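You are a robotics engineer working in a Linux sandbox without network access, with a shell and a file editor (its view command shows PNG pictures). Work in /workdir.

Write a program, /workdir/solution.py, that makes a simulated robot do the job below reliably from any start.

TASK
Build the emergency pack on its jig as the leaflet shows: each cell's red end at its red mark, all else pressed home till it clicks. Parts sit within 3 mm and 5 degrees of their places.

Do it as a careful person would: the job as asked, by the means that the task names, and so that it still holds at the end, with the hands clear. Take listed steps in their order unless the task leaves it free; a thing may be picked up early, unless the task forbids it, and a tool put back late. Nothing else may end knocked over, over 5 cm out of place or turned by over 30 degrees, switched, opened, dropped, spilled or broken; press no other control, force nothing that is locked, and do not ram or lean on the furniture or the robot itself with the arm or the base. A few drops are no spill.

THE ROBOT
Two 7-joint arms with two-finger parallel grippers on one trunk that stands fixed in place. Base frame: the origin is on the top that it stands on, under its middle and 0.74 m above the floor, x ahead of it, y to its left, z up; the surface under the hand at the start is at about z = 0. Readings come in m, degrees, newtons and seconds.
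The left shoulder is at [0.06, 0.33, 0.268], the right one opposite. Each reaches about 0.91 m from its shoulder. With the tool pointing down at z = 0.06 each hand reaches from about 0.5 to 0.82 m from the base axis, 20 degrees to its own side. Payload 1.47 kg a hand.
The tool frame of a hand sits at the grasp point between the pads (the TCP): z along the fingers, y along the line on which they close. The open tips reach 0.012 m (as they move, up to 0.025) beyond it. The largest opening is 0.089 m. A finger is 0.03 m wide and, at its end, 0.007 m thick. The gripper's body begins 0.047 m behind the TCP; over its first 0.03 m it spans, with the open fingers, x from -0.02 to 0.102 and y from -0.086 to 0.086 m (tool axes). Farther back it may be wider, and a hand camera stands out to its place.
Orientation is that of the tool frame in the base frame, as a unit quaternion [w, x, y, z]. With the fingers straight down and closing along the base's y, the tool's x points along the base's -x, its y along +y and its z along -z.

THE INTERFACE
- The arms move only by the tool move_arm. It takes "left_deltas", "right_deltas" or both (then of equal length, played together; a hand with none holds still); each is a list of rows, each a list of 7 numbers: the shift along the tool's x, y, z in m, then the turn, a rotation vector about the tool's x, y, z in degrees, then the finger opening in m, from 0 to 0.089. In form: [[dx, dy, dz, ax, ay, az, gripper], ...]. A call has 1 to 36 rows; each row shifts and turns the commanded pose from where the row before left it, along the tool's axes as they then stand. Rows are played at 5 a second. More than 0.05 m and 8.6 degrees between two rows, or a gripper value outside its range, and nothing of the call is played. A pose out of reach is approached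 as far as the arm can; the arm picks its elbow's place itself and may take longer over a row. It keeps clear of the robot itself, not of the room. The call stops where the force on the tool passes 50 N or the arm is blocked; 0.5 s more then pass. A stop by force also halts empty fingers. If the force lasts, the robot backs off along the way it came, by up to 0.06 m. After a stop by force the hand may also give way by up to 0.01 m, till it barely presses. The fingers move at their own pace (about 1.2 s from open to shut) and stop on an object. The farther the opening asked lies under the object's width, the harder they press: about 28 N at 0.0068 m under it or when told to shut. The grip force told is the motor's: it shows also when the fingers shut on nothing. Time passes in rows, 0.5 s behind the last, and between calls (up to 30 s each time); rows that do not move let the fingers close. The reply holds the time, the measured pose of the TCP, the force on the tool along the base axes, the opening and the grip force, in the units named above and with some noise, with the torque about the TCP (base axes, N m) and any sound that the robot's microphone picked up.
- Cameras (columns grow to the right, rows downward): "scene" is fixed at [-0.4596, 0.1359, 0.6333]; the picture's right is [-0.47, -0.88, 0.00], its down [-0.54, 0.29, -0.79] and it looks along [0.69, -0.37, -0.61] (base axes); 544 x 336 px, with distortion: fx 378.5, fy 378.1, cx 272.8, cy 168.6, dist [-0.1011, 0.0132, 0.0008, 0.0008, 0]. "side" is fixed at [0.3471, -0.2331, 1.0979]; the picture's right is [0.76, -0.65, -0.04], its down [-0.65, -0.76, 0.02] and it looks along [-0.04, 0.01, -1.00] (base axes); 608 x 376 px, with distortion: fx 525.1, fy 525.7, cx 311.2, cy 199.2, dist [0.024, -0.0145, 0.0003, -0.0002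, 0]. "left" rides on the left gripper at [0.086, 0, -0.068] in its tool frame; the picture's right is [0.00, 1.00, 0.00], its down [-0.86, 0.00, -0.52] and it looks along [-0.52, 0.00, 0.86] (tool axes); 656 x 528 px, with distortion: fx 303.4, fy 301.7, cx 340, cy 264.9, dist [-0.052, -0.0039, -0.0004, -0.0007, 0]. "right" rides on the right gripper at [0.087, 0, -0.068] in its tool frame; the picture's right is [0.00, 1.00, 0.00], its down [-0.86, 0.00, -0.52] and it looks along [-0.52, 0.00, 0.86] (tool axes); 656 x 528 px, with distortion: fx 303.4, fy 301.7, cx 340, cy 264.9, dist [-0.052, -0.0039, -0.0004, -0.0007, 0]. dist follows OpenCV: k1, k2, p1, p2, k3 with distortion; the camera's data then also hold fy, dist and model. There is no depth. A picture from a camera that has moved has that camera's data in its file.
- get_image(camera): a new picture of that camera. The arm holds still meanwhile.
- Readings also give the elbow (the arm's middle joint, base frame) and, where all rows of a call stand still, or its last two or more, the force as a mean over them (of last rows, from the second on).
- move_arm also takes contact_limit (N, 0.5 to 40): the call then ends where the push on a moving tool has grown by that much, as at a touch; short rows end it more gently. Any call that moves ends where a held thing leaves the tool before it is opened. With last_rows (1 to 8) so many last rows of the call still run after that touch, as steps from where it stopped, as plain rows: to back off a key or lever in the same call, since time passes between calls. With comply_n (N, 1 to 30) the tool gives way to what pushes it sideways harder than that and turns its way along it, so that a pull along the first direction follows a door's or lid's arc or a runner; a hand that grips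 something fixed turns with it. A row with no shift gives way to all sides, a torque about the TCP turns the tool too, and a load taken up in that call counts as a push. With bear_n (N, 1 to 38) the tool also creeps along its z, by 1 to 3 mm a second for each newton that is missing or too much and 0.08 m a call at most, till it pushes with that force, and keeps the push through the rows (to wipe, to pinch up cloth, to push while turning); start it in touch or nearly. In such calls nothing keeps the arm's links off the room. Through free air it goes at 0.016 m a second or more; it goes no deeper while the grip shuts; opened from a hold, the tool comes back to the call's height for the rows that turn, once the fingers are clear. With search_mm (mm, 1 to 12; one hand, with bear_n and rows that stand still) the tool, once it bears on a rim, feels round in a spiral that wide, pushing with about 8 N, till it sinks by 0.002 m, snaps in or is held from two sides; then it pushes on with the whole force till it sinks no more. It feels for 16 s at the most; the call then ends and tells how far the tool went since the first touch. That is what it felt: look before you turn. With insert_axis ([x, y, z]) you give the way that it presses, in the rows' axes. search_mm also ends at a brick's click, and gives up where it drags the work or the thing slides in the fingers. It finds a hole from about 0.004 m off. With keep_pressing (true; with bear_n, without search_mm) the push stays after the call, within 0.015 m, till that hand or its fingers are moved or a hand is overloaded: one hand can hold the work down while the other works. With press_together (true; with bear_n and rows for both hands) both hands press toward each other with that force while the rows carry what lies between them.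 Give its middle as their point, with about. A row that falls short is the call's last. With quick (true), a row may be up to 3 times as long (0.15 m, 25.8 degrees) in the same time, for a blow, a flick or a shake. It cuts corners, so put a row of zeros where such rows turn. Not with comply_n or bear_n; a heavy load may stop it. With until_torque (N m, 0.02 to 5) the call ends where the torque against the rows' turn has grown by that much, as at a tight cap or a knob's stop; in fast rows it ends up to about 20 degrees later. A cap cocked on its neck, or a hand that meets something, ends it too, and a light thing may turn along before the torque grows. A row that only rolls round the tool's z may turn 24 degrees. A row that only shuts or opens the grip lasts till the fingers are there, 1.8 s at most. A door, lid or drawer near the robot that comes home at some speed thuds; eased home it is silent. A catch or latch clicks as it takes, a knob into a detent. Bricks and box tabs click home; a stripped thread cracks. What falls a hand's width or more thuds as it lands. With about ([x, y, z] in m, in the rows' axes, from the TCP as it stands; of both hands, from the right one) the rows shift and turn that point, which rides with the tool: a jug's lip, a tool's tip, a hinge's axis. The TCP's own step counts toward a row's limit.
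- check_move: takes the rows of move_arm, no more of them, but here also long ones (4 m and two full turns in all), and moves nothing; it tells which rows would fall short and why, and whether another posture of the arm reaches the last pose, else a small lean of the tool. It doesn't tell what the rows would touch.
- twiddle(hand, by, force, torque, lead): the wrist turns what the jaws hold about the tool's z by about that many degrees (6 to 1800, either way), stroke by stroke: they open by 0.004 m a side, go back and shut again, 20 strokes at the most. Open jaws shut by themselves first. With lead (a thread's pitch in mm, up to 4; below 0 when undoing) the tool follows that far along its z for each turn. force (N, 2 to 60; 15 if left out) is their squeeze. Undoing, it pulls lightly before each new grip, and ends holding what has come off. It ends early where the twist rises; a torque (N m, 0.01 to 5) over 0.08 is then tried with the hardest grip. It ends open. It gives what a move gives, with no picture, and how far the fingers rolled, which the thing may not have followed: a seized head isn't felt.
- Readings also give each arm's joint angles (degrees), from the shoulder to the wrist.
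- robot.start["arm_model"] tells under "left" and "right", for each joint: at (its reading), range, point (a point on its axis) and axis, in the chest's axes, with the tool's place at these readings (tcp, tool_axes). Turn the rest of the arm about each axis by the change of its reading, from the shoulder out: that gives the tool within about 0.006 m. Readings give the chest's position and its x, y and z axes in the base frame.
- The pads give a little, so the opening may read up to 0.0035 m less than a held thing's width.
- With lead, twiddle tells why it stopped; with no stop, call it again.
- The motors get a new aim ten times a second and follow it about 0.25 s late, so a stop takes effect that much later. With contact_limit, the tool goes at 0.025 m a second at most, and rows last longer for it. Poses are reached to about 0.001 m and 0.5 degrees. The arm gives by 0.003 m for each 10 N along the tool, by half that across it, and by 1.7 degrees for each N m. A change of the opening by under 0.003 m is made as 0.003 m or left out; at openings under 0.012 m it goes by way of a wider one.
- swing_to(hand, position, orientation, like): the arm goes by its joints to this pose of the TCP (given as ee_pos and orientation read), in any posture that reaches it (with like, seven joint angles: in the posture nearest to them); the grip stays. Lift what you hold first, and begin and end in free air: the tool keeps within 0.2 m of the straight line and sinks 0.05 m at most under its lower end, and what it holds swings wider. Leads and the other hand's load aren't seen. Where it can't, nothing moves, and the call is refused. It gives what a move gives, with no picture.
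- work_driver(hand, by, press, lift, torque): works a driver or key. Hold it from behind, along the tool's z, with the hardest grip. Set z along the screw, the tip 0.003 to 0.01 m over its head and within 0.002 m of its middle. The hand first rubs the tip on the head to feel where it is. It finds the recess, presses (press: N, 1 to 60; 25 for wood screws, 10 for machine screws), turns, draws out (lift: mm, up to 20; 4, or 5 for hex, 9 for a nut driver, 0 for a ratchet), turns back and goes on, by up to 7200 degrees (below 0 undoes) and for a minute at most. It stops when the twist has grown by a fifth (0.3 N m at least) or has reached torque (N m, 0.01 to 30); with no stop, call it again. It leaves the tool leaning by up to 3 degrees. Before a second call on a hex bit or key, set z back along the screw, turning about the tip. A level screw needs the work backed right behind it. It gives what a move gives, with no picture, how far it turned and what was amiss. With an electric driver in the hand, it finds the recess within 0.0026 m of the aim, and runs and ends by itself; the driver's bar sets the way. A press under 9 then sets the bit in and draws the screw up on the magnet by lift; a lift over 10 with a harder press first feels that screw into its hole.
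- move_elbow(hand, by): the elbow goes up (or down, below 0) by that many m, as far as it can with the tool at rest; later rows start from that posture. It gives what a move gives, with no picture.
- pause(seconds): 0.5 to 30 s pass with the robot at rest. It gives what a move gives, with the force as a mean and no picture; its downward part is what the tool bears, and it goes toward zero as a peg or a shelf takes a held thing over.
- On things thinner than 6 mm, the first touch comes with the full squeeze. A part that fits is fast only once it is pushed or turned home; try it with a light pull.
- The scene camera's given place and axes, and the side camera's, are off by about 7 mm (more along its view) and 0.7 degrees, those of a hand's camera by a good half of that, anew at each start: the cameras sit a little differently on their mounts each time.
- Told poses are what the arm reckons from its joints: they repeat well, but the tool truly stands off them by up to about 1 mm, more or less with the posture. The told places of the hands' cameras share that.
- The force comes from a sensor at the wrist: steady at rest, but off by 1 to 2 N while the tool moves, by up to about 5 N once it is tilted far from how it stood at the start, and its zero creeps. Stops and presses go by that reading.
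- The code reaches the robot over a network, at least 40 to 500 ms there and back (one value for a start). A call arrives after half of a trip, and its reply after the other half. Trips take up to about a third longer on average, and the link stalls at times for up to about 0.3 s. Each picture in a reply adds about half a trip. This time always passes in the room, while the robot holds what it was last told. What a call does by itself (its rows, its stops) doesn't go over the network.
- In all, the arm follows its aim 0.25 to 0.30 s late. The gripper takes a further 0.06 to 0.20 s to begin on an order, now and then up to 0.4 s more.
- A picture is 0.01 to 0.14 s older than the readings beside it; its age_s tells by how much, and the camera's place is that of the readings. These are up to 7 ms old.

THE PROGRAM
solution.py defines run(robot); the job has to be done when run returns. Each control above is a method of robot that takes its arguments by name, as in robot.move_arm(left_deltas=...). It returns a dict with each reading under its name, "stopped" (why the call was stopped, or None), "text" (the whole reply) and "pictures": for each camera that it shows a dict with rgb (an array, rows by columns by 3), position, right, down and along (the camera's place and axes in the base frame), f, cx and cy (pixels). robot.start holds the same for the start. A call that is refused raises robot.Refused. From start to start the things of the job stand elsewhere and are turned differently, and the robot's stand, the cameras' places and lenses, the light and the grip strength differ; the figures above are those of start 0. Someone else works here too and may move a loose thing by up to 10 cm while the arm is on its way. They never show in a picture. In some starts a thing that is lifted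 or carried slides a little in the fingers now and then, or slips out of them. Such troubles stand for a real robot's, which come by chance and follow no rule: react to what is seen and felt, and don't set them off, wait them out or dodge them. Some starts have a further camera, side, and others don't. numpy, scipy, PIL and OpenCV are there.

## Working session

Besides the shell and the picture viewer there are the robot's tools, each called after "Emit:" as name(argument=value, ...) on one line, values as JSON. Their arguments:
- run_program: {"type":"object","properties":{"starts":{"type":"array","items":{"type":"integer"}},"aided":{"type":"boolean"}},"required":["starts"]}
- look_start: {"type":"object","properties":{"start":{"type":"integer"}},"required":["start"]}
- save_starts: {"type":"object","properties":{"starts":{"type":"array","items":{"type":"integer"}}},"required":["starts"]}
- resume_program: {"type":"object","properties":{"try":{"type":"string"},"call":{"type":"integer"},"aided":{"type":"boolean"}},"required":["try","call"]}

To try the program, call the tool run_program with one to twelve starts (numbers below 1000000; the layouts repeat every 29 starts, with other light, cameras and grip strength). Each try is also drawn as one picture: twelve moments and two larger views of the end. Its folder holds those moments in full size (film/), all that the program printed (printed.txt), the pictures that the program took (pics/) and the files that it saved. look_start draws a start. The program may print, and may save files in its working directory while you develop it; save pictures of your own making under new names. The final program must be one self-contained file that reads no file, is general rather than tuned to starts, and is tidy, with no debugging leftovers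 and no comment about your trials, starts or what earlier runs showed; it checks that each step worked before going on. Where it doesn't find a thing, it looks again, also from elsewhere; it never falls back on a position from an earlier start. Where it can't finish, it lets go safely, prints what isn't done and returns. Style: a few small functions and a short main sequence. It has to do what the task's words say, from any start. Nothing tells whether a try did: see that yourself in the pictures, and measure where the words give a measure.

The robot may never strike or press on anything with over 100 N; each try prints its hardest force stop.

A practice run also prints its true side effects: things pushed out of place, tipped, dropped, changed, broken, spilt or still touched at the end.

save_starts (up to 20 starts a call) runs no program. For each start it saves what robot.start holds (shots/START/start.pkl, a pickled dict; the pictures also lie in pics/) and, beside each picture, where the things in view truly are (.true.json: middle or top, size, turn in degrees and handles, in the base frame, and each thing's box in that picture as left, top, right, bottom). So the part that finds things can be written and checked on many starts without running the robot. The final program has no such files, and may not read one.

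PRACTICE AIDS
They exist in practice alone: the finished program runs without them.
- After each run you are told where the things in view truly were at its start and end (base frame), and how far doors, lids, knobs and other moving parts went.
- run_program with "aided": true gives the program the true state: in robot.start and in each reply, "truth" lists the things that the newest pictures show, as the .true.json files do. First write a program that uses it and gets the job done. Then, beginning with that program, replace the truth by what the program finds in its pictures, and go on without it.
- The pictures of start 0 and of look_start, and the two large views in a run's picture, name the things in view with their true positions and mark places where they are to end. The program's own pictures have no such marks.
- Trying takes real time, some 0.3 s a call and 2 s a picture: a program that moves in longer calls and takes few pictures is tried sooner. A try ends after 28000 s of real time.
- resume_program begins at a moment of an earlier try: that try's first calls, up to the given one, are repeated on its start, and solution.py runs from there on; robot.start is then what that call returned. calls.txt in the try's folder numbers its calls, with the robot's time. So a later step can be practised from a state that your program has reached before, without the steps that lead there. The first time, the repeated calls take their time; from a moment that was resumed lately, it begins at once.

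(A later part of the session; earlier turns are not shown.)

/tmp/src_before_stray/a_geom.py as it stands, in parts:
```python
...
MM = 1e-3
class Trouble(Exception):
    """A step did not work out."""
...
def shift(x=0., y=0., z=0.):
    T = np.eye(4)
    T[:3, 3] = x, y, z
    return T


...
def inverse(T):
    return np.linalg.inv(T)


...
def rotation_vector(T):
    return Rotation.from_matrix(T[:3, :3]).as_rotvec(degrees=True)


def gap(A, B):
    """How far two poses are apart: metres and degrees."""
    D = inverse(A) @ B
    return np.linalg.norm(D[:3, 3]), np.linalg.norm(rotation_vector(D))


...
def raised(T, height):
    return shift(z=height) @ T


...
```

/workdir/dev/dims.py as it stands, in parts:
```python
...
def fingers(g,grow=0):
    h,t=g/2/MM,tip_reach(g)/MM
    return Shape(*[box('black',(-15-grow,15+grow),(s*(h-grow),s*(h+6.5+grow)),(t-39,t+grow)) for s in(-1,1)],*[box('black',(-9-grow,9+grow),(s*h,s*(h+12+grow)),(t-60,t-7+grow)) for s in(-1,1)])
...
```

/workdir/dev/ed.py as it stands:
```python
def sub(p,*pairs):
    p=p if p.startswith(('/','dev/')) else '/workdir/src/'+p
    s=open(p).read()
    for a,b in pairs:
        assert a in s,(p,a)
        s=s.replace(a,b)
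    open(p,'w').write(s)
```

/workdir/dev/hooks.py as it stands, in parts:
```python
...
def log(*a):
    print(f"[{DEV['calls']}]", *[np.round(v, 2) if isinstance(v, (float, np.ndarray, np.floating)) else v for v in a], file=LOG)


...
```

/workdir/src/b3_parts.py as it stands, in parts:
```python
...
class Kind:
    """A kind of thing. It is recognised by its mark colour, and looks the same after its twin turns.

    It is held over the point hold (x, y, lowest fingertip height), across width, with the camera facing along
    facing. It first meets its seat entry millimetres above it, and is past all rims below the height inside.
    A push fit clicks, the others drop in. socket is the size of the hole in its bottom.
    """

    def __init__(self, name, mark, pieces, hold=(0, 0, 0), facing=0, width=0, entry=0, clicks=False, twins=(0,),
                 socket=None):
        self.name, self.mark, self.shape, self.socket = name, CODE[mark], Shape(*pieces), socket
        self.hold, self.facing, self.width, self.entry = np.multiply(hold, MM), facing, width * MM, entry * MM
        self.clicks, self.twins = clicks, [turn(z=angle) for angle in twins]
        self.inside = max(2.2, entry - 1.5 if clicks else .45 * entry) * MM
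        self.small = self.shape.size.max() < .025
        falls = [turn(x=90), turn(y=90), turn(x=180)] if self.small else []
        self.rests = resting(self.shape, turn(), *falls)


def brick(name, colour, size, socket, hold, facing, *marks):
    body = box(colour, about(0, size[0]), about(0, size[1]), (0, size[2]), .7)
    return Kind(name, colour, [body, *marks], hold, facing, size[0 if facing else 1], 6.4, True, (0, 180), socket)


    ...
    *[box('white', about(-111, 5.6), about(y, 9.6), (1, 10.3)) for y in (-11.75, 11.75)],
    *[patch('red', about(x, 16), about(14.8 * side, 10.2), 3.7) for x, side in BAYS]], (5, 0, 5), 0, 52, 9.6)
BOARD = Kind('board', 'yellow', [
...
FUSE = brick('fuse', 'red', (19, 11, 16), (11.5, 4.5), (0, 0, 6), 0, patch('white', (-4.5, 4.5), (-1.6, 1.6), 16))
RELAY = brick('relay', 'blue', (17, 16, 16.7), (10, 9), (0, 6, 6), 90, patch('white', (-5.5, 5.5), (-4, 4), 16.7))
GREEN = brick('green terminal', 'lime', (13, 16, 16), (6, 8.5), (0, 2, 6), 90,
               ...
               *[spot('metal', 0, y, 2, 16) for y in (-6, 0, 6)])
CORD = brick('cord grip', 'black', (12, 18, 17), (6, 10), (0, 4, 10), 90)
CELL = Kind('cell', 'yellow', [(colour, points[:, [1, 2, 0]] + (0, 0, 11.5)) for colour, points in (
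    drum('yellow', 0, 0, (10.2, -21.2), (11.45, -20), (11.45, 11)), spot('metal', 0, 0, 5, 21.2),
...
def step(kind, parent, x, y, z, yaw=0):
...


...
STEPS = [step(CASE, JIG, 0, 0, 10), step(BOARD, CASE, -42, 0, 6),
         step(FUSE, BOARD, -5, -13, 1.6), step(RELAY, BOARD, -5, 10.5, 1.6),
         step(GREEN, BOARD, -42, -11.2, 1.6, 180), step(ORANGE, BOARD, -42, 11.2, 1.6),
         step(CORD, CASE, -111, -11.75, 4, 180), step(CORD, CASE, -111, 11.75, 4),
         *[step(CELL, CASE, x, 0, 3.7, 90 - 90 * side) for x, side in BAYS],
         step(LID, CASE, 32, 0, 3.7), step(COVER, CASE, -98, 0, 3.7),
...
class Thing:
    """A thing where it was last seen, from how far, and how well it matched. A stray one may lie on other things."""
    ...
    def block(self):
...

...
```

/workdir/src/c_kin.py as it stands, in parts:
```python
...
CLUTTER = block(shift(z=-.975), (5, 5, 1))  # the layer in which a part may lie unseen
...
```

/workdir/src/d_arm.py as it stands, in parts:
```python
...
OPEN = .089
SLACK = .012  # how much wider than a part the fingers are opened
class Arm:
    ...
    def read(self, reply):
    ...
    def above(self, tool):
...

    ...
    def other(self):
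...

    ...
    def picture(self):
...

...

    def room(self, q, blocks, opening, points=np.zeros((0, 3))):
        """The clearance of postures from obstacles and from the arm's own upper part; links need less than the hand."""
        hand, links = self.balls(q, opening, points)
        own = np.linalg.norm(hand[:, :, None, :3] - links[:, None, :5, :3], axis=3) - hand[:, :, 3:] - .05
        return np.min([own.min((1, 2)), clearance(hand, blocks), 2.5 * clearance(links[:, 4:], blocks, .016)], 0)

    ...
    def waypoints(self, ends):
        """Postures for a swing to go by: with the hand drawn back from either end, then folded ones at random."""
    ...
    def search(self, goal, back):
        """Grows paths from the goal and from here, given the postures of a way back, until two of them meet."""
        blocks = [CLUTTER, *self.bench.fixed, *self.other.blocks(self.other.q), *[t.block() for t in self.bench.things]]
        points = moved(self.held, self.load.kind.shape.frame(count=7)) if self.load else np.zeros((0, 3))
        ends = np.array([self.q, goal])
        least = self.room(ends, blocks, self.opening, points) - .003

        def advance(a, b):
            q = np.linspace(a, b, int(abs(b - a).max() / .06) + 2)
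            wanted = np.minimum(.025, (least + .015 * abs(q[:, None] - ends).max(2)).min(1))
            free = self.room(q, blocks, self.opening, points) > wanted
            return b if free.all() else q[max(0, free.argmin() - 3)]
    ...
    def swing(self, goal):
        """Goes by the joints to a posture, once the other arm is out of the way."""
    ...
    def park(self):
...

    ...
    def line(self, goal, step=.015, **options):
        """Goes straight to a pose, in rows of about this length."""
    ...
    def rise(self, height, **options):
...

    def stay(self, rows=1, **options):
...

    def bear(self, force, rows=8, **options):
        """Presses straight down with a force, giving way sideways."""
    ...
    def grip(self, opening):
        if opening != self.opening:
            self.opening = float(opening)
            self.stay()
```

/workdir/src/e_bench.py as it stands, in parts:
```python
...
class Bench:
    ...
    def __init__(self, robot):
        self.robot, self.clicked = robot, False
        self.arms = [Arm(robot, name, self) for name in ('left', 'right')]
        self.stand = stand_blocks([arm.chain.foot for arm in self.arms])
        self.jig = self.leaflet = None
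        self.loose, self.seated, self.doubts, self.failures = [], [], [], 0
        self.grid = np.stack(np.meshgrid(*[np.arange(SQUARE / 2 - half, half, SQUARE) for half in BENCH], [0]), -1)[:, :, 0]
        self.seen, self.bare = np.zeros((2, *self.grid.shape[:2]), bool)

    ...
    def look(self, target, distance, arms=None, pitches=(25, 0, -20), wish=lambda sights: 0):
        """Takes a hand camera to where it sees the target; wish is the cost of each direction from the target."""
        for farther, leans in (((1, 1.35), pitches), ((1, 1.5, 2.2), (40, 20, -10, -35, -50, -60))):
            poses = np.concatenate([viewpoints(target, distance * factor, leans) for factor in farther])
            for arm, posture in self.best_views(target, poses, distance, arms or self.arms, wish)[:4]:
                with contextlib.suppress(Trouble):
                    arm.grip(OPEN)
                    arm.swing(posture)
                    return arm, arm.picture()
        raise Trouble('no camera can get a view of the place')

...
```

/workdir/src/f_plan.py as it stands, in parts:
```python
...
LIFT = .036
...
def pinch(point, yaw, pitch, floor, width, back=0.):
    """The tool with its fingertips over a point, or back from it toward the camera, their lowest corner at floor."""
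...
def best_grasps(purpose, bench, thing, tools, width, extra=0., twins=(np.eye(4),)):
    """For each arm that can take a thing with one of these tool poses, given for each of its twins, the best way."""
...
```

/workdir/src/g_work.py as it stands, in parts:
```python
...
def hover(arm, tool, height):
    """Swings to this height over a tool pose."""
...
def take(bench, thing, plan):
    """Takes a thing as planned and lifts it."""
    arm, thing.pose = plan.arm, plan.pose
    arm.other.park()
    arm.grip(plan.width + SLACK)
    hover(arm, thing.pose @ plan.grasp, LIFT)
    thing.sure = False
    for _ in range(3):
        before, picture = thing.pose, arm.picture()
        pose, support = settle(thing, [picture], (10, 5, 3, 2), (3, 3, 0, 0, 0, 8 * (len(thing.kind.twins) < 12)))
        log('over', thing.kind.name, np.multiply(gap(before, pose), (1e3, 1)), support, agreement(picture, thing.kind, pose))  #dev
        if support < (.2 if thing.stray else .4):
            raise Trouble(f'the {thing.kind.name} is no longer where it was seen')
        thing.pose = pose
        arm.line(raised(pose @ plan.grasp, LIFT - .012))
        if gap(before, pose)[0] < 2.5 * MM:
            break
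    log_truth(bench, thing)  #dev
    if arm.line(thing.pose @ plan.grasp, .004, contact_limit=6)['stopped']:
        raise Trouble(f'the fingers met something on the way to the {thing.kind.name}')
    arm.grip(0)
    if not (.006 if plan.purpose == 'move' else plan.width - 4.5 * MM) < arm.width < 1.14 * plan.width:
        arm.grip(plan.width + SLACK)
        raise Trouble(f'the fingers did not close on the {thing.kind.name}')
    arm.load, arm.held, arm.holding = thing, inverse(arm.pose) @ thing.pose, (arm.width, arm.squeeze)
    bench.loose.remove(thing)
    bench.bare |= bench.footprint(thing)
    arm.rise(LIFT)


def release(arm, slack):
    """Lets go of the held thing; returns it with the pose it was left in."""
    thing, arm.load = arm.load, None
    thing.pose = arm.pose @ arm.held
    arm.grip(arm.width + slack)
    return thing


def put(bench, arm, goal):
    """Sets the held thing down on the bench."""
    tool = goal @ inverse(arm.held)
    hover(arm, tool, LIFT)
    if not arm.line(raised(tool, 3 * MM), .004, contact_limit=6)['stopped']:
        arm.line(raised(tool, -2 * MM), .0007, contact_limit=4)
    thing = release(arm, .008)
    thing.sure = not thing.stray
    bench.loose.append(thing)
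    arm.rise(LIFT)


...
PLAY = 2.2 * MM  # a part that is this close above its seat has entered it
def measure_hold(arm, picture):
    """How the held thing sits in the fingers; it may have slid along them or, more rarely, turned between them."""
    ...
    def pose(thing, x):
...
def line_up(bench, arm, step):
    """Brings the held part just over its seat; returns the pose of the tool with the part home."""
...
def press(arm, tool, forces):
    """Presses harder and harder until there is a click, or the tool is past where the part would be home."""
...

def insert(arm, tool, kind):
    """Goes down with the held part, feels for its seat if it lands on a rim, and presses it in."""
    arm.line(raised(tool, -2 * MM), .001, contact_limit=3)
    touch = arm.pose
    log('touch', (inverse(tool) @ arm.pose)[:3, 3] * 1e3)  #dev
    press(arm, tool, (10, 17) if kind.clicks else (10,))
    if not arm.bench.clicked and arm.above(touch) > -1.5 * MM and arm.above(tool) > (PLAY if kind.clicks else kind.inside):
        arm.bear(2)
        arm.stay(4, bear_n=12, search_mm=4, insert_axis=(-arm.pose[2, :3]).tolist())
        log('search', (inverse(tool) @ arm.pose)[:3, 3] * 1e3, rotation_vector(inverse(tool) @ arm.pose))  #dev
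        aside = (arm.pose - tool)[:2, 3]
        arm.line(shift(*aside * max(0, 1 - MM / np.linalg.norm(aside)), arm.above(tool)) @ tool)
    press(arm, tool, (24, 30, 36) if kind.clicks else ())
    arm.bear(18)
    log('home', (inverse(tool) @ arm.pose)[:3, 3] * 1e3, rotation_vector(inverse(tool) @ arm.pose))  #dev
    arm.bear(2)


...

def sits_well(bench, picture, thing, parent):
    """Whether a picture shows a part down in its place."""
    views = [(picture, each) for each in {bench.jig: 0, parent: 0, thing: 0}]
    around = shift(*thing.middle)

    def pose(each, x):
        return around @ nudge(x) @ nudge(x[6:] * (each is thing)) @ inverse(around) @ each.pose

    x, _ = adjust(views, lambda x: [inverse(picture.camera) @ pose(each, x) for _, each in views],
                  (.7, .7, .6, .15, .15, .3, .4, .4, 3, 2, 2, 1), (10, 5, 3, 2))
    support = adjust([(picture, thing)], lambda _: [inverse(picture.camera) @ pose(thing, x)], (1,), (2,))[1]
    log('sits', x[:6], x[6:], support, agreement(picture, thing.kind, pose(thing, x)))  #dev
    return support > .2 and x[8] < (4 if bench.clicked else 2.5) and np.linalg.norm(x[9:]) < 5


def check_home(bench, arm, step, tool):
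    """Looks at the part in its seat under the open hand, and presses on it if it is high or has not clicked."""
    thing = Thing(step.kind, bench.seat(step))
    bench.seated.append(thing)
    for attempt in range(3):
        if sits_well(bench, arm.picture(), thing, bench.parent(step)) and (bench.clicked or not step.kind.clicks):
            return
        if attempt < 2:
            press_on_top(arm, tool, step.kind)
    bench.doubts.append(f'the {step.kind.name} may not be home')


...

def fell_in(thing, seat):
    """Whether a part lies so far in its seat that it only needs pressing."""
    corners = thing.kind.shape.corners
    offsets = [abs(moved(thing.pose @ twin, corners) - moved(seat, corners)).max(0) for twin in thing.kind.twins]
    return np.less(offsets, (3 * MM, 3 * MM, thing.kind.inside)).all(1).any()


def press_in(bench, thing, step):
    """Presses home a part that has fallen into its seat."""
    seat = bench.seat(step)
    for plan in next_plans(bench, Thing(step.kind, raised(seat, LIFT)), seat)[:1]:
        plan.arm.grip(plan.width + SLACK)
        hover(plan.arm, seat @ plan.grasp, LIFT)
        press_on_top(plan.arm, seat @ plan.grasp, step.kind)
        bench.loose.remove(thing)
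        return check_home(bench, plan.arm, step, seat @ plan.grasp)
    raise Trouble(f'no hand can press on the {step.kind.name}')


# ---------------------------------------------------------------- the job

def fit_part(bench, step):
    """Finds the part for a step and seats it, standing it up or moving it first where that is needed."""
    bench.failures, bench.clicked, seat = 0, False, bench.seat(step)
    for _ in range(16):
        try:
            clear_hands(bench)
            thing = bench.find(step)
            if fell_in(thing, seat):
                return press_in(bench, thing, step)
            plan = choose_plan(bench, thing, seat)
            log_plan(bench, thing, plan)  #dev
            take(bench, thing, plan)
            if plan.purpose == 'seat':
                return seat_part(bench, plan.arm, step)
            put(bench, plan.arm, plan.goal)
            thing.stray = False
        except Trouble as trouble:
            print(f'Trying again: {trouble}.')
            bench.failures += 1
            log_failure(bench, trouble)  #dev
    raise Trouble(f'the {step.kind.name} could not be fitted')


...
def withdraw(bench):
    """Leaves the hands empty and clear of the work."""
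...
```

View /tmp/a.png

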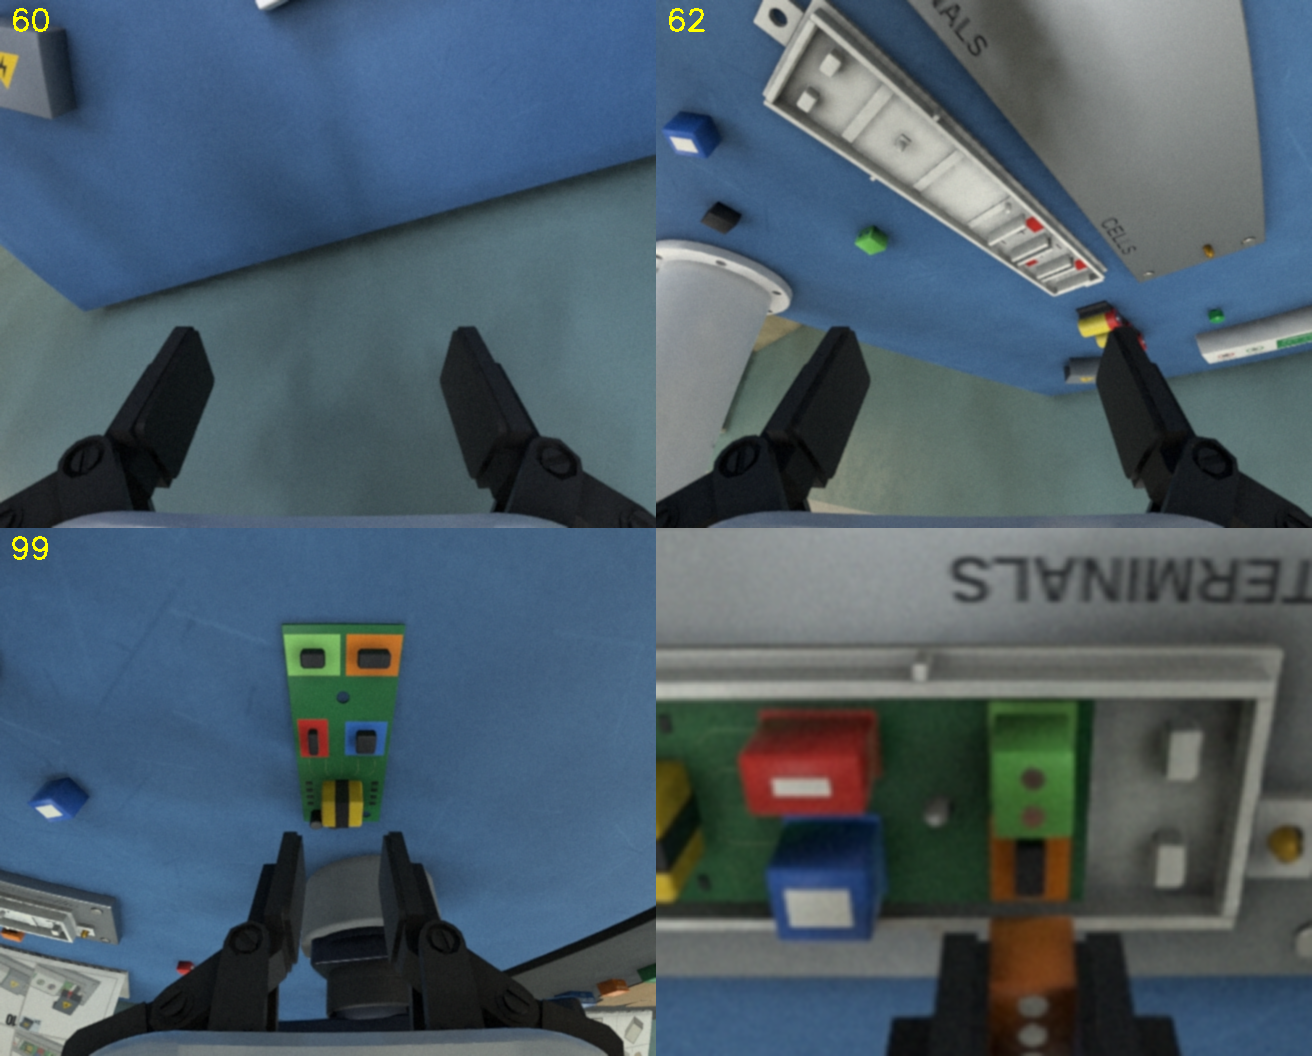

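```bash
cd /workdir && cp -r src /tmp/src_027 && cat dev/ed.py && python3 - <<'E'
import sys; sys.path.insert(0,'dev')
from ed import sub
s=open('src/g_work.py').read()
a=s.index('def insert('); b=s.index('def sits_well(')
s=s[:a]+'''def enter(arm, tool, kind):
    """Goes down with the held part and, if it lands on a rim, feels for its seat; False if something is in the way."""
    firm = kind.clicks and not kind.let_go
    rim = PLAY if firm else kind.inside
    arm.line(raised(tool, kind.let_go or -2 * MM), .001, contact_limit=3)
    touch = arm.pose
    log('touch', (inverse(tool) @ arm.pose)[:3, 3] * 1e3)  #dev
    if arm.above(tool) > kind.entry + 4.5 * MM:
        return False
    if arm.above(tool) > rim:
        press(arm, tool, (10, 17) if firm else (9,))
    if not arm.bench.clicked and arm.above(touch) > -1.5 * MM and arm.above(tool) > rim:
        arm.bear(2)
        arm.stay(4, bear_n=12 if firm else 9, search_mm=4, insert_axis=(-arm.pose[2, :3]).tolist())
        log('search', (inverse(tool) @ arm.pose)[:3, 3] * 1e3, rotation_vector(inverse(tool) @ arm.pose))  #dev
        aside = (arm.pose - tool)[:2, 3]
        arm.line(shift(*aside * max(0, 1 - MM / np.linalg.norm(aside)), arm.above(tool)) @ tool)
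    return True


def push_home(arm, tool, kind):
    """Presses the held part in and eases off, or holds it where it is to be let go; returns the tool's pose there."""
    if kind.let_go and not arm.bench.clicked:
        while arm.above(tool) < kind.let_go - .7 * MM and arm.aim[2, 3] < tool[2, 3] + .012:
            arm.rise(kind.let_go - arm.above(tool))
        return arm.pose
    press(arm, tool, (17, 24, 30, 36) if kind.clicks else ())
    arm.bear(18)
    log('home', (inverse(tool) @ arm.pose)[:3, 3] * 1e3, rotation_vector(inverse(tool) @ arm.pose))  #dev
    home = arm.pose
    arm.bear(2)
    return home


def height_left(arm, tool):
    """How far the held part still is above its seat; it may have slid up between the fingers."""
    if arm.bench.clicked:
        return 0.
    seat = tool @ arm.held
    arm.held = measure_hold(arm, arm.picture())
    log('engaged', (arm.pose @ arm.held - seat)[:3, 3] * 1e3)  #dev
    return (arm.pose @ arm.held - seat)[2, 3]


def press_on_top(bench, thing):
    """Presses a part home with the shut fingertips; returns the arm, and whether the top is felt at its height."""
    kind, ways = thing.kind, np.array(list(itertools.product((0, 180), (0, -8, 8, -16, 16))))
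    tools = [thing.pose @ pinch(kind.hold, kind.facing + side, pitch, kind.shape.high[2], 0) for side, pitch in ways]

    def extra(arm):
        return abs(ways[:, 1]) / 5 + [gap(arm.pose, tool)[1] / 180 for tool in tools] + arm.parked

    for plan in sorted(best_grasps('press', bench, thing, tools, 0, extra), key=lambda plan: plan.cost):
        arm, top = plan.arm, thing.pose @ plan.grasp
        arm.prepare_grip(0)
        hover(arm, top, LIFT - .01)
        arm.line(raised(top, kind.entry + 3 * MM), .004, contact_limit=5)
        arm.line(raised(top, -4 * MM), .001, contact_limit=3)
        log('top touch', (inverse(top) @ arm.pose)[:3, 3] * 1e3)  #dev
        if arm.above(top) < kind.entry + 3 * MM:
            press(arm, top, (12, 20, 26, 32, 38) if kind.clicks else (12, 22))
        height = arm.above(top)
        arm.rise(LIFT)
        arm.prepare_grip(kind.width + SLACK)
        return arm, -3 * MM < height < 1.7 * MM
    raise Trouble(f'no hand can press on the {kind.name}')


'''+s[b:]
a=s.index('def check_home('); b=s.index('def fell_in(')
s=s[:a]+'''def confirm(bench, step, arm=None):
    """Counts a part as seated on two signs out of three: its click, its look under this arm, its height to the touch."""
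    thing, parent, home = Thing(step.kind, bench.seat(step)), bench.parent(step), False
    bench.seated.append(thing)
    try:
        home = arm and (bench.clicked or not step.kind.clicks) and sits_well(bench, arm.picture(), thing, parent)
        if not home:
            heard, bench.clicked = bench.clicked or not step.kind.clicks, False
            arm, felt = press_on_top(bench, thing)
            bench.clicked |= heard
            home = felt and bench.clicked or (felt or bench.clicked) and sits_well(bench, arm.picture(), thing, parent)
    finally:
        if not home:
            thing.stray = True
            bench.loose.append(bench.seated.pop())
    if not home:
        raise Trouble(f'the {step.kind.name} is not home')


def seat_part(bench, arm, step):
    """Puts the held part into its seat, presses it home and checks it."""
    bench.clicked = False
    for _ in range(3):
        tool = line_up(bench, arm, step)
        if enter(arm, tool, step.kind):
            home = push_home(arm, tool, step.kind)
            height = height_left(arm, tool)
            if height < step.kind.inside:
                release(arm, home, .003 if height < step.kind.let_go / 2 else .01)
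                return confirm(bench, step, arm if height < 1.2 * MM else None)
        arm.rise(.015)
    raise Trouble(f'the {step.kind.name} did not go into its seat')


'''+s[b:]
a=s.index('def press_in('); b=s.index('# ---------------------------------------------------------------- the job')
s=s[:a]+s[b:]
open('src/g_work.py','w').write(s)
sub('g_work.py',
('''def release(arm, slack):
    """Lets go of the held thing; returns it with the pose it was left in."""
    thing, arm.load = arm.load, None
    thing.pose = arm.pose @ arm.held
    arm.grip(arm.width + slack)
    return thing
''','''def release(arm, tool, slack=.01):
    """Lets go of the held thing. The hand springs aside then, so it returns to the tool pose before it rises."""
    thing, arm.load = arm.load, None
    thing.pose = arm.pose @ arm.held
    arm.grip(min(arm.width + slack, OPEN))
    arm.aim = arm.pose
    if abs((inverse(tool) @ arm.pose)[1, 3]) > slack / 8:
        arm.line(raised(tool, MM))
    arm.rise(LIFT)
    return thing
'''),
('''    thing = release(arm, .008)
    thing.sure = not thing.stray
    bench.loose.append(thing)
    arm.rise(LIFT)
''','''    thing = release(arm, arm.pose)
    thing.sure = not thing.stray
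    bench.loose.append(thing)
'''),
('''                release(arm, .008)
                arm.rise(LIFT)
''','''                release(arm, arm.pose)
'''),
('''    arm.other.park()
    arm.grip(plan.width + SLACK)
''','''    arm.prepare_grip(plan.width + SLACK)
'''),
('''                return press_in(bench, thing, step)
''','''                bench.loose.remove(thing)
                return confirm(bench, step)
'''),
('''    except Trouble as trouble:
        missing = ', '.join(step.kind.name for step in STEPS[len(bench.seated):])
        bench.doubts.append(f'{trouble}, so these are not fitted: {missing}')
    withdraw(bench)
    print(f'Not done: {"; ".join(bench.doubts)}.' if bench.doubts else 'The pack is built.')''',
'''        print('The pack is built.')
    except (Trouble, robot.Refused) as trouble:
        print(f'Stopped: {trouble}. Not fitted:', ', '.join(step.kind.name for step in STEPS[len(bench.seated):]))
    withdraw(bench)'''))
sub('e_bench.py',("self.loose, self.seated, self.doubts, self.failures = [], [], [], 0","self.loose, self.seated, self.failures = [], [], 0"),
("                    arm.grip(OPEN)\n","                    arm.prepare_grip(OPEN)\n"))
sub('d_arm.py',
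("        blocks = [CLUTTER, *self.bench.fixed, *self.other.blocks(self.other.q), *[t.block() for t in self.bench.things]]\n        points = moved",
 "        blocks = self.obstacles()\n        points = moved"),
('''    def room(self, q,''','''    def obstacles(self):
        return [CLUTTER, *self.bench.fixed, *self.other.blocks(self.other.q), *[t.block() for t in self.bench.things]]

    def room(self, q,'''),
('''            self.opening = float(opening)
            self.stay()
''','''            self.opening = float(opening)
            self.stay()

    def prepare_grip(self, opening):
        """Sets the opening of the empty hand, after drawing it back if the fingers have no room for that."""
        if opening != self.opening:
            blocks, widths = self.obstacles(), np.linspace(self.opening, opening, 4)
            for q in itertools.chain([self.q], self.waypoints([self.q, self.q])):
                if min(self.room(q, blocks, width)[0] for width in widths) > .005:
                    self.swing(q)
                    break
            self.grip(opening)
'''))
sub('b3_parts.py',
("(10, 9), (0, 6, 6), 90","(10, 9), (0, 9.5, 6), 90"),
("(5, 0, 5), 0, 52, 9.6)","(10, 0, 5), 0, 52, 9.6)"),
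("CORD = brick('cord grip', 'black', (12, 18, 17), (6, 10), (0, 4, 10), 90)\n","CORD = brick('cord grip', 'black', (12, 18, 17), (6, 10), (0, 4, 10.5), 90)\nCORD.let_go = 3.2 * MM  # any lower, the terminals leave the fingers no room to open\n"),
("        self.small = self.shape.size.max() < .025\n","        self.small, self.let_go = self.shape.size.max() < .025, 0.\n"),
("    A push fit clicks, the others drop in. socket is the size of the hole in its bottom.\n","    A push fit clicks, the others drop in. One that is let go above its seat is then pressed on its top.\n    socket is the size of the hole in its bottom.\n"))
E
grep -n "doubts" src/*.py dev/*.py; python3 dev/build.py resume=027_start11:243 maxfail=3 stop=9 top=cell; sed -n 241,245p runs/027_start11/calls.txt
```

```text
def sub(p,*pairs):
    p=p if p.startswith(('/','dev/')) else '/workdir/src/'+p
    s=open(p).read()
    for a,b in pairs:
        assert a in s,(p,a)
        s=s.replace(a,b)
    open(p,'w').write(s)
dev/hooks.py:43:    bench.doubts, bench.clicked = [], s.get('clicked', False)
2131 lines
241 497.9 s move_arm
242 499.3 s move_arm
243 499.5 s get_image
244 501.2 s move_arm
245 503.3 s move_arm
```

```bash
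cd /workdir && python3 - <<'E'
import sys; sys.path.insert(0,'dev')
from ed import sub
s=open('src/g_work.py').read()
a=s.index('def confirm('); b=s.index('def seat_part(')
s=s[:a]+'''def is_home(bench, thing, parent, arm):
    """Whether a part gives two signs out of three: its click, its look from an arm above it, its height to the touch."""
    if arm and (bench.clicked or not thing.kind.clicks) and sits_well(bench, arm.picture(), thing, parent):
        return True
    arm, felt = press_on_top(bench, thing)
    signs = [felt, bench.clicked or not thing.kind.clicks]
    return all(signs) or any(signs) and sits_well(bench, arm.picture(), thing, parent)


def confirm(bench, step, arm=None):
    """Counts the part in a step's seat as fitted if it is home, and as astray if it is not."""
    thing = Thing(step.kind, bench.seat(step))
    bench.seated.append(thing)
    with contextlib.suppress(Trouble):
        if is_home(bench, thing, bench.parent(step), arm):
            return
    thing.stray = True
    bench.loose.append(bench.seated.pop())
    raise Trouble(f'the {step.kind.name} is not home')


'''+s[b:]
open('src/g_work.py','w').write(s)
sub('g_work.py',('''if kind.clicks else (12, 22))
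''','''if kind.clicks else ())
            arm.bear(20)
'''),("        height = arm.above(top)\n","        height = arm.above(top)\n        log('top height', height * 1e3)  #dev\n"))
E
python3 dev/build.py resume=027_start11:166 maxfail=3 stop=9 top=cell,relay
```

```text
2135 lines
```

Emit:
resume_program(try="027_start11", call=166, aided=true)

```text
start 11: the program ran to its end; ended at 935 s after 328 calls; force stops 0; side effects: none; picture: runs/029_start11/film.png
truly, at the start (base frame, m): white pack case middle [0.299, -0.188, 0.008], turned -39.0 degrees; charger board middle [-0.017, -0.14, 0.01], turned 74.0 degrees; yellow cell middle [0.449, -0.331, 0.015], turned -41.0 degrees; yellow cell middle [0.485, -0.363, 0.015], turned -41.0 degrees; yellow cell middle [0.522, -0.394, 0.015], turned -41.0 degrees; blue relay middle [0.137, -0.154, 0.009], turned -5.0 degrees; red fuse middle [0.258, 0.124, 0.006], turned -109.0 degrees; orange mains terminal middle [0.391, -0.01, 0.007], turned 46.0 degrees; green lamp terminal middle [0.219, -0.234, 0.007], turned 126.0 degrees; cord grip middle [0.478, -0.053, 0.006], turned -143.0 degrees; cord grip middle [0.114, -0.227, 0.006], turned -49.0 degrees; long pack lid middle [0.707, -0.327, 0.015], turned 51.0 degrees; grey terminal cover middle [0.52, -0.529, 0.015], turned -168.0 degrees; red test button middle [0.558, -0.086, 0.007], turned 85.0 degrees; green charge lens middle [0.589, -0.309, 0.007], turned -83.0 degrees; emergency pack leaflet middle [0.587, 0.066, 0.133], turned -43.0 degrees
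truly, at the end (base frame, m): white pack case middle [0.362, -0.11, 0.018], turned -41.0 degrees; charger board middle [0.331, -0.083, 0.026], turned -41.0 degrees; yellow cell middle [0.449, -0.331, 0.015], turned -41.0 degrees; yellow cell middle [0.485, -0.363, 0.015], turned -41.0 degrees; yellow cell middle [0.387, -0.134, 0.025], turned -41.0 degrees; blue relay middle [0.334, -0.072, 0.027], turned -42.0 degrees; red fuse middle [0.318, -0.09, 0.026], turned -41.0 degrees; orange mains terminal middle [0.306, -0.047, 0.026], turned 139.0 degrees; green lamp terminal middle [0.292, -0.064, 0.026], turned -40.0 degrees; cord grip middle [0.271, -0.047, 0.023], turned -41.0 degrees; cord grip middle [0.286, -0.029, 0.023], turned 139.0 degrees; long pack lid middle [0.707, -0.327, 0.015], turned 51.0 degrees; grey terminal cover middle [0.52, -0.529, 0.015], turned -168.0 degrees; red test button middle [0.558, -0.086, 0.007], turned 85.0 degrees; green charge lens middle [0.589, -0.309, 0.007], turned -83.0 degrees; emergency pack leaflet middle [0.587, 0.066, 0.133], turned -43.0 degrees
calls 491 t 934.5 cpu 26
```

```bash
cd /workdir && ls && ls runs && wc -l src/* && cat dev/show.sh && cat dev/build.py
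```

```text
dev
lay.py
pics
r
runs
shots
solution.py
src
start0
view
020_start0
020_start12
020_start14
021_start14
022_start15
023_start15
024_start0
024_start12
024_start14
024_start2
024_start6
024_start9
025_start25
026_start1
026_start21
027_start10
027_start11
027_start22
027_start28
027_start5
027_start8
028_start10
029_start11
   80 src/a_geom.py
  103 src/b1_shape.py
  211 src/b2_see.py
  138 src/b3_parts.py
  213 src/b4_find.py
  158 src/c_kin.py
  233 src/d_arm.py
  339 src/e_bench.py
  129 src/f_plan.py
  322 src/g_work.py
 1926 total
#!/bin/bash
# show.sh RUN FROM TO [all]
if [ -n "$4" ]; then F='^$'; else F='^\[[0-9]*\]     [lr] '; fi
grep -av "$F" /workdir/runs/$1/log.txt | awk -F'[][]' -v a=$2 -v b=$3 '$2>=a && $2<=b' | cut -c1-${W:-200}
"""build.py [final] [resume=RUN:CALL] [stop=N] [extra=file]"""
import sys,glob,pickle,zlib,base64,re
opts=dict((a.split('=')+[''])[:2] for a in sys.argv[1:])
s=''.join(open(f).read() for f in sorted(glob.glob('/workdir/src/*.py'))).rstrip()+'\n'
if 'final' in opts:
    s=''.join(l for l in s.splitlines(True) if not l.rstrip().endswith('#dev'))
else:
    if 'extra' in opts: s+='\n\n'+open(opts['extra']).read()
    s+=open('/workdir/dev/hooks.py').read()
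    if 'resume' in opts:
        r,c=opts['resume'].split(':'); D=pickle.load(open(glob.glob(f'/workdir/runs/{r}*/dev.pkl')[0],'rb'))
        c=int(c)
        if c not in D['states']:
            g=D['states'][max(k for k in D['states'] if k<=c)] if any(k<=c for k in D['states']) else D['start']
            D['states'][c]=dict([p for p in D['pics'] if p['call']==c][0],seen=g['seen'],bare=g['bare'])
        s+=f"\nDEV['resume'] = {base64.b64encode(zlib.compress(pickle.dumps((int(c),D['states'][int(c)]))))!r}\n"
    if 'maxfail' in opts: s+=f"DEV['maxfail'] = {opts['maxfail']}\n"
    if 'top' in opts: s+=f"DEV['top'] = {opts['top'].split(',')}\n"
    if 'drop' in opts: s+=f"DEV['drop'] = {opts['drop']!r}\n"
    if 'stop' in opts: s+=f"DEV['stop'] = {opts['stop']}\n"
compile(s,'solution.py','exec')
open('/workdir/solution.py','w').write(s); print(len(s.splitlines()),'lines')
```

```bash
cd /workdir && cat src/g_work.py
```

```text
# ---------------------------------------------------------------- taking and putting

def hover(arm, tool, height):
    """Swings to this height over a tool pose."""
    q, cost = arm.costs([tool], arm.opening, [], height, -1)
    if cost[0] == np.inf:
        raise Trouble(f'the {arm.name} arm cannot reach the place')
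    arm.swing(q[0])


def take(bench, thing, plan):
    """Takes a thing as planned and lifts it."""
    arm, thing.pose = plan.arm, plan.pose
    arm.prepare_grip(plan.width + SLACK)
    hover(arm, thing.pose @ plan.grasp, LIFT)
    thing.sure = False
    for _ in range(3):
        before, picture = thing.pose, arm.picture()
        pose, support = settle(thing, [picture], (10, 5, 3, 2), (3, 3, 0, 0, 0, 8 * (len(thing.kind.twins) < 12)))
        log('over', thing.kind.name, np.multiply(gap(before, pose), (1e3, 1)), support, agreement(picture, thing.kind, pose))  #dev
        if support < (.2 if thing.stray else .4):
            raise Trouble(f'the {thing.kind.name} is no longer where it was seen')
        thing.pose = pose
        arm.line(raised(pose @ plan.grasp, LIFT - .012))
        if gap(before, pose)[0] < 2.5 * MM:
            break
    log_truth(bench, thing)  #dev
    if arm.line(thing.pose @ plan.grasp, .004, contact_limit=6)['stopped']:
        raise Trouble(f'the fingers met something on the way to the {thing.kind.name}')
    arm.grip(0)
    if not (.006 if plan.purpose == 'move' else plan.width - 4.5 * MM) < arm.width < 1.14 * plan.width:
        arm.grip(plan.width + SLACK)
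        raise Trouble(f'the fingers did not close on the {thing.kind.name}')
    arm.load, arm.held, arm.holding = thing, inverse(arm.pose) @ thing.pose, (arm.width, arm.squeeze)
    bench.loose.remove(thing)
    bench.bare |= bench.footprint(thing)
    arm.rise(LIFT)


def release(arm, tool, slack=.01):
    """Lets go of the held thing. The hand springs aside then, so it returns to the tool pose before it rises."""
    thing, arm.load = arm.load, None
    thing.pose = arm.pose @ arm.held
    arm.grip(min(arm.width + slack, OPEN))
    arm.aim = arm.pose
    if abs((inverse(tool) @ arm.pose)[1, 3]) > slack / 8:
        arm.line(raised(tool, MM))
    arm.rise(LIFT)
    return thing


def put(bench, arm, goal):
    """Sets the held thing down on the bench."""
    tool = goal @ inverse(arm.held)
    hover(arm, tool, LIFT)
    if not arm.line(raised(tool, 3 * MM), .004, contact_limit=6)['stopped']:
        arm.line(raised(tool, -2 * MM), .0007, contact_limit=4)
    thing = release(arm, arm.pose)
    thing.sure = not thing.stray
    bench.loose.append(thing)


def clear_hands(bench):
    """Brings the hands up into free air, and puts what they hold back where it was taken."""
    for arm in bench.arms:
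        if arm.pose[2, 3] < .09:
            arm.rise(.1 - arm.pose[2, 3], contact_limit=15)
        if arm.load:
            put(bench, arm, arm.load.pose)


# ---------------------------------------------------------------- seating

PLAY = 2.2 * MM  # a part that is this close above its seat has entered it


def measure_hold(arm, picture):
    """How the held thing sits in the fingers; it may have slid along them or, more rarely, turned between them."""
    tool, around = inverse(arm.mount @ arm.correction), shift(z=tip_reach(arm.width) - .006)

    def fit(slide, sigma, reaches, doubt):
        def held(x):
            return around @ nudge(x) @ shift(z=slide * MM) @ inverse(around) @ arm.held

        x, support = adjust([(picture, arm.load)], lambda x: [tool @ held(x)], sigma, reaches)
        return support - doubt - .15 * min(abs(x[0]), 1.2), held(x)

    fits = [fit(slide, (.5, .5, .6, 0, 0, .5), (6, 3, 2), .012 * abs(slide) + .08 * (slide < 0))
            for slide in np.arange(-7.5, 10.1, 2.5)]
    merit, pose = max(*fits, fit(0, (4, .5, 4, .3, 6, .5), (24, 12, 6, 3, 2), .22), key=lambda fit: fit[0])
    log('hold', (inverse(around) @ pose @ inverse(arm.held) @ around)[:3, 3] * 1e3, rotation_vector(pose @ inverse(arm.held)), merit)  #dev
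    if merit < .05:
        raise Trouble(f'the {arm.load.kind.name} is not in the fingers as it should be')
    return pose


def measure_parent(bench, pictures, parent):
    """Where the pictures show the thing that the next part goes on; it has a little play on the jig."""
    things = list({bench.jig: 0, parent: 0})
    views = list(itertools.product(pictures, things))

    def pose(thing, x):
        return bench.jig.pose @ nudge(x) @ inverse(bench.jig.pose) @ thing.pose @ nudge(x[6:] * (thing is not bench.jig))

    x, support = adjust(views, lambda x: [inverse(picture.camera) @ pose(thing, x) for picture, thing in views],
                        (.7, .7, .6, .15, .15, .3, .5, .5, .1, 0, 0, .3), (6, 3, 2))
    log('parent', x, support)  #dev
    return pose(parent, x)


def line_up(bench, arm, step):
    """Brings the held part just over its seat; returns the pose of the tool with the part home."""
    parent, pictures = bench.parent(step), []
    tool = parent.pose @ step.seat @ inverse(arm.held)
    top = max(thing.corners[:, 2].max() for thing in (bench.jig, *bench.seated))
    height = top + .012 - (parent.pose @ step.seat)[2, 3]
    hover(arm, tool, height)
    for _ in range(3):
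        pictures.append(arm.picture())
        before, arm.held = tool, measure_hold(arm, pictures[-1])
        tool = measure_parent(bench, pictures, parent) @ step.seat @ inverse(arm.held)
        arm.line(raised(tool, height))
        if np.less(gap(before, tool), (2.5 * MM, 2)).all():
            break
    arm.line(raised(tool, step.kind.entry + 3 * MM), .004, contact_limit=5)
    log('aim', (inverse(tool) @ arm.pose)[:3, 3] * 1e3, rotation_vector(inverse(tool) @ arm.pose))  #dev
    return tool


def press(arm, tool, forces):
    """Presses harder and harder until there is a click, or the tool is past where the part would be home."""
    for force in forces:
        if not arm.bench.clicked and arm.above(tool) > -2 * MM:
            arm.bear(force)
            log('press', force, (inverse(tool) @ arm.pose)[:3, 3] * 1e3, rotation_vector(inverse(tool) @ arm.pose))  #dev


def enter(arm, tool, kind):
    """Goes down with the held part and, if it lands on a rim, feels for its seat; False if something is in the way."""
    firm = kind.clicks and not kind.let_go
    rim = PLAY if firm else kind.inside
    arm.line(raised(tool, kind.let_go or -2 * MM), .001, contact_limit=3)
    touch = arm.pose
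    log('touch', (inverse(tool) @ arm.pose)[:3, 3] * 1e3)  #dev
    if arm.above(tool) > kind.entry + 4.5 * MM:
        return False
    if arm.above(tool) > rim:
        press(arm, tool, (10, 17) if firm else (9,))
    if not arm.bench.clicked and arm.above(touch) > -1.5 * MM and arm.above(tool) > rim:
        arm.bear(2)
        arm.stay(4, bear_n=12 if firm else 9, search_mm=4, insert_axis=(-arm.pose[2, :3]).tolist())
        log('search', (inverse(tool) @ arm.pose)[:3, 3] * 1e3, rotation_vector(inverse(tool) @ arm.pose))  #dev
        aside = (arm.pose - tool)[:2, 3]
        arm.line(shift(*aside * max(0, 1 - MM / np.linalg.norm(aside)), arm.above(tool)) @ tool)
    return True


def push_home(arm, tool, kind):
    """Presses the held part in and eases off, or holds it where it is to be let go; returns the tool's pose there."""
    if kind.let_go and not arm.bench.clicked:
        while arm.above(tool) < kind.let_go - .7 * MM and arm.aim[2, 3] < tool[2, 3] + .012:
            arm.rise(kind.let_go - arm.above(tool))
        return arm.pose
    press(arm, tool, (17, 24, 30, 36) if kind.clicks else ())
    arm.bear(18)
    log('home', (inverse(tool) @ arm.pose)[:3, 3] * 1e3, rotation_vector(inverse(tool) @ arm.pose))  #dev
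    home = arm.pose
    arm.bear(2)
    return home


def height_left(arm, tool):
    """How far the held part still is above its seat; it may have slid up between the fingers."""
    if arm.bench.clicked:
        return 0.
    seat = tool @ arm.held
    arm.held = measure_hold(arm, arm.picture())
    log('engaged', (arm.pose @ arm.held - seat)[:3, 3] * 1e3)  #dev
    return (arm.pose @ arm.held - seat)[2, 3]


def press_on_top(bench, thing):
    """Presses a part home with the shut fingertips; returns the arm, and whether the top is felt at its height."""
    kind, ways = thing.kind, np.array(list(itertools.product((0, 180), (0, -8, 8, -16, 16))))
    tools = [thing.pose @ pinch(kind.hold, kind.facing + side, pitch, kind.shape.high[2], 0) for side, pitch in ways]

    def extra(arm):
        return abs(ways[:, 1]) / 5 + [gap(arm.pose, tool)[1] / 180 for tool in tools] + arm.parked

    for plan in sorted(best_grasps('press', bench, thing, tools, 0, extra), key=lambda plan: plan.cost):
        arm, top = plan.arm, thing.pose @ plan.grasp
        arm.prepare_grip(0)
        hover(arm, top, LIFT - .01)
        arm.line(raised(top, kind.entry + 3 * MM), .004, contact_limit=5)
        arm.line(raised(top, -4 * MM), .001, contact_limit=3)
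        log('top touch', (inverse(top) @ arm.pose)[:3, 3] * 1e3)  #dev
        if arm.above(top) < kind.entry + 3 * MM:
            press(arm, top, (12, 20, 26, 32, 38) if kind.clicks else ())
            arm.bear(20)
        height = arm.above(top)
        log('top height', height * 1e3)  #dev
        arm.rise(LIFT)
        arm.prepare_grip(kind.width + SLACK)
        return arm, -3 * MM < height < 1.7 * MM
    raise Trouble(f'no hand can press on the {kind.name}')


def sits_well(bench, picture, thing, parent):
    """Whether a picture shows a part down in its place."""
    views = [(picture, each) for each in {bench.jig: 0, parent: 0, thing: 0}]
    around = shift(*thing.middle)

    def pose(each, x):
        return around @ nudge(x) @ nudge(x[6:] * (each is thing)) @ inverse(around) @ each.pose

    x, _ = adjust(views, lambda x: [inverse(picture.camera) @ pose(each, x) for _, each in views],
                  (.7, .7, .6, .15, .15, .3, .4, .4, 3, 2, 2, 1), (10, 5, 3, 2))
    support = adjust([(picture, thing)], lambda _: [inverse(picture.camera) @ pose(thing, x)], (1,), (2,))[1]
    log('sits', x[:6], x[6:], support, agreement(picture, thing.kind, pose(thing, x)))  #dev
    return support > .2 and x[8] < (4 if bench.clicked else 2.5) and np.linalg.norm(x[9:]) < 5


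def is_home(bench, thing, parent, arm):
    """Whether a part gives two signs out of three: its click, its look from an arm above it, its height to the touch."""
    if arm and (bench.clicked or not thing.kind.clicks) and sits_well(bench, arm.picture(), thing, parent):
        return True
    arm, felt = press_on_top(bench, thing)
    signs = [felt, bench.clicked or not thing.kind.clicks]
    return all(signs) or any(signs) and sits_well(bench, arm.picture(), thing, parent)


def confirm(bench, step, arm=None):
    """Counts the part in a step's seat as fitted if it is home, and as astray if it is not."""
    thing = Thing(step.kind, bench.seat(step))
    bench.seated.append(thing)
    with contextlib.suppress(Trouble):
        if is_home(bench, thing, bench.parent(step), arm):
            return
    thing.stray = True
    bench.loose.append(bench.seated.pop())
    raise Trouble(f'the {step.kind.name} is not home')


def seat_part(bench, arm, step):
    """Puts the held part into its seat, presses it home and checks it."""
    bench.clicked = False
    for _ in range(3):
        tool = line_up(bench, arm, step)
        if enter(arm, tool, step.kind):
            home = push_home(arm, tool, step.kind)
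            height = height_left(arm, tool)
            if height < step.kind.inside:
                release(arm, home, .003 if height < step.kind.let_go / 2 else .01)
                return confirm(bench, step, arm if height < 1.2 * MM else None)
        arm.rise(.015)
    raise Trouble(f'the {step.kind.name} did not go into its seat')


def fell_in(thing, seat):
    """Whether a part lies so far in its seat that it only needs pressing."""
    corners = thing.kind.shape.corners
    offsets = [abs(moved(thing.pose @ twin, corners) - moved(seat, corners)).max(0) for twin in thing.kind.twins]
    return np.less(offsets, (3 * MM, 3 * MM, thing.kind.inside)).all(1).any()


# ---------------------------------------------------------------- the job

def fit_part(bench, step):
    """Finds the part for a step and seats it, standing it up or moving it first where that is needed."""
    bench.failures, bench.clicked, seat = 0, False, bench.seat(step)
    for _ in range(16):
        try:
            clear_hands(bench)
            thing = bench.find(step)
            if fell_in(thing, seat):
                bench.loose.remove(thing)
                return confirm(bench, step)
            plan = choose_plan(bench, thing, seat)
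            log_plan(bench, thing, plan)  #dev
            take(bench, thing, plan)
            if plan.purpose == 'seat':
                return seat_part(bench, plan.arm, step)
            put(bench, plan.arm, plan.goal)
            thing.stray = False
        except Trouble as trouble:
            print(f'Trying again: {trouble}.')
            bench.failures += 1
            log_failure(bench, trouble)  #dev
    raise Trouble(f'the {step.kind.name} could not be fitted')


def prepare(bench):
    bench.find_jig()
    bench.make_room()
    bench.calibrate()
    bench.survey()


def withdraw(bench):
    """Leaves the hands empty and clear of the work."""
    with contextlib.suppress(Trouble):
        clear_hands(bench)
    for arm in bench.arms:
        with contextlib.suppress(Trouble):
            if arm.load:
                arm.rise(-arm.pose[2, 3], step=.004, contact_limit=5)
                release(arm, arm.pose)
            if arm.rest is not None:
                arm.park()


def run(robot):
    bench = Bench(robot)
    try:
        prepare(bench)
        for step in STEPS[len(bench.seated):]:
            log_state(bench)  #dev
            fit_part(bench, step)
        print('The pack is built.')
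    except (Trouble, robot.Refused) as trouble:
        print(f'Stopped: {trouble}. Not fitted:', ', '.join(step.kind.name for step in STEPS[len(bench.seated):]))
    withdraw(bench)
```

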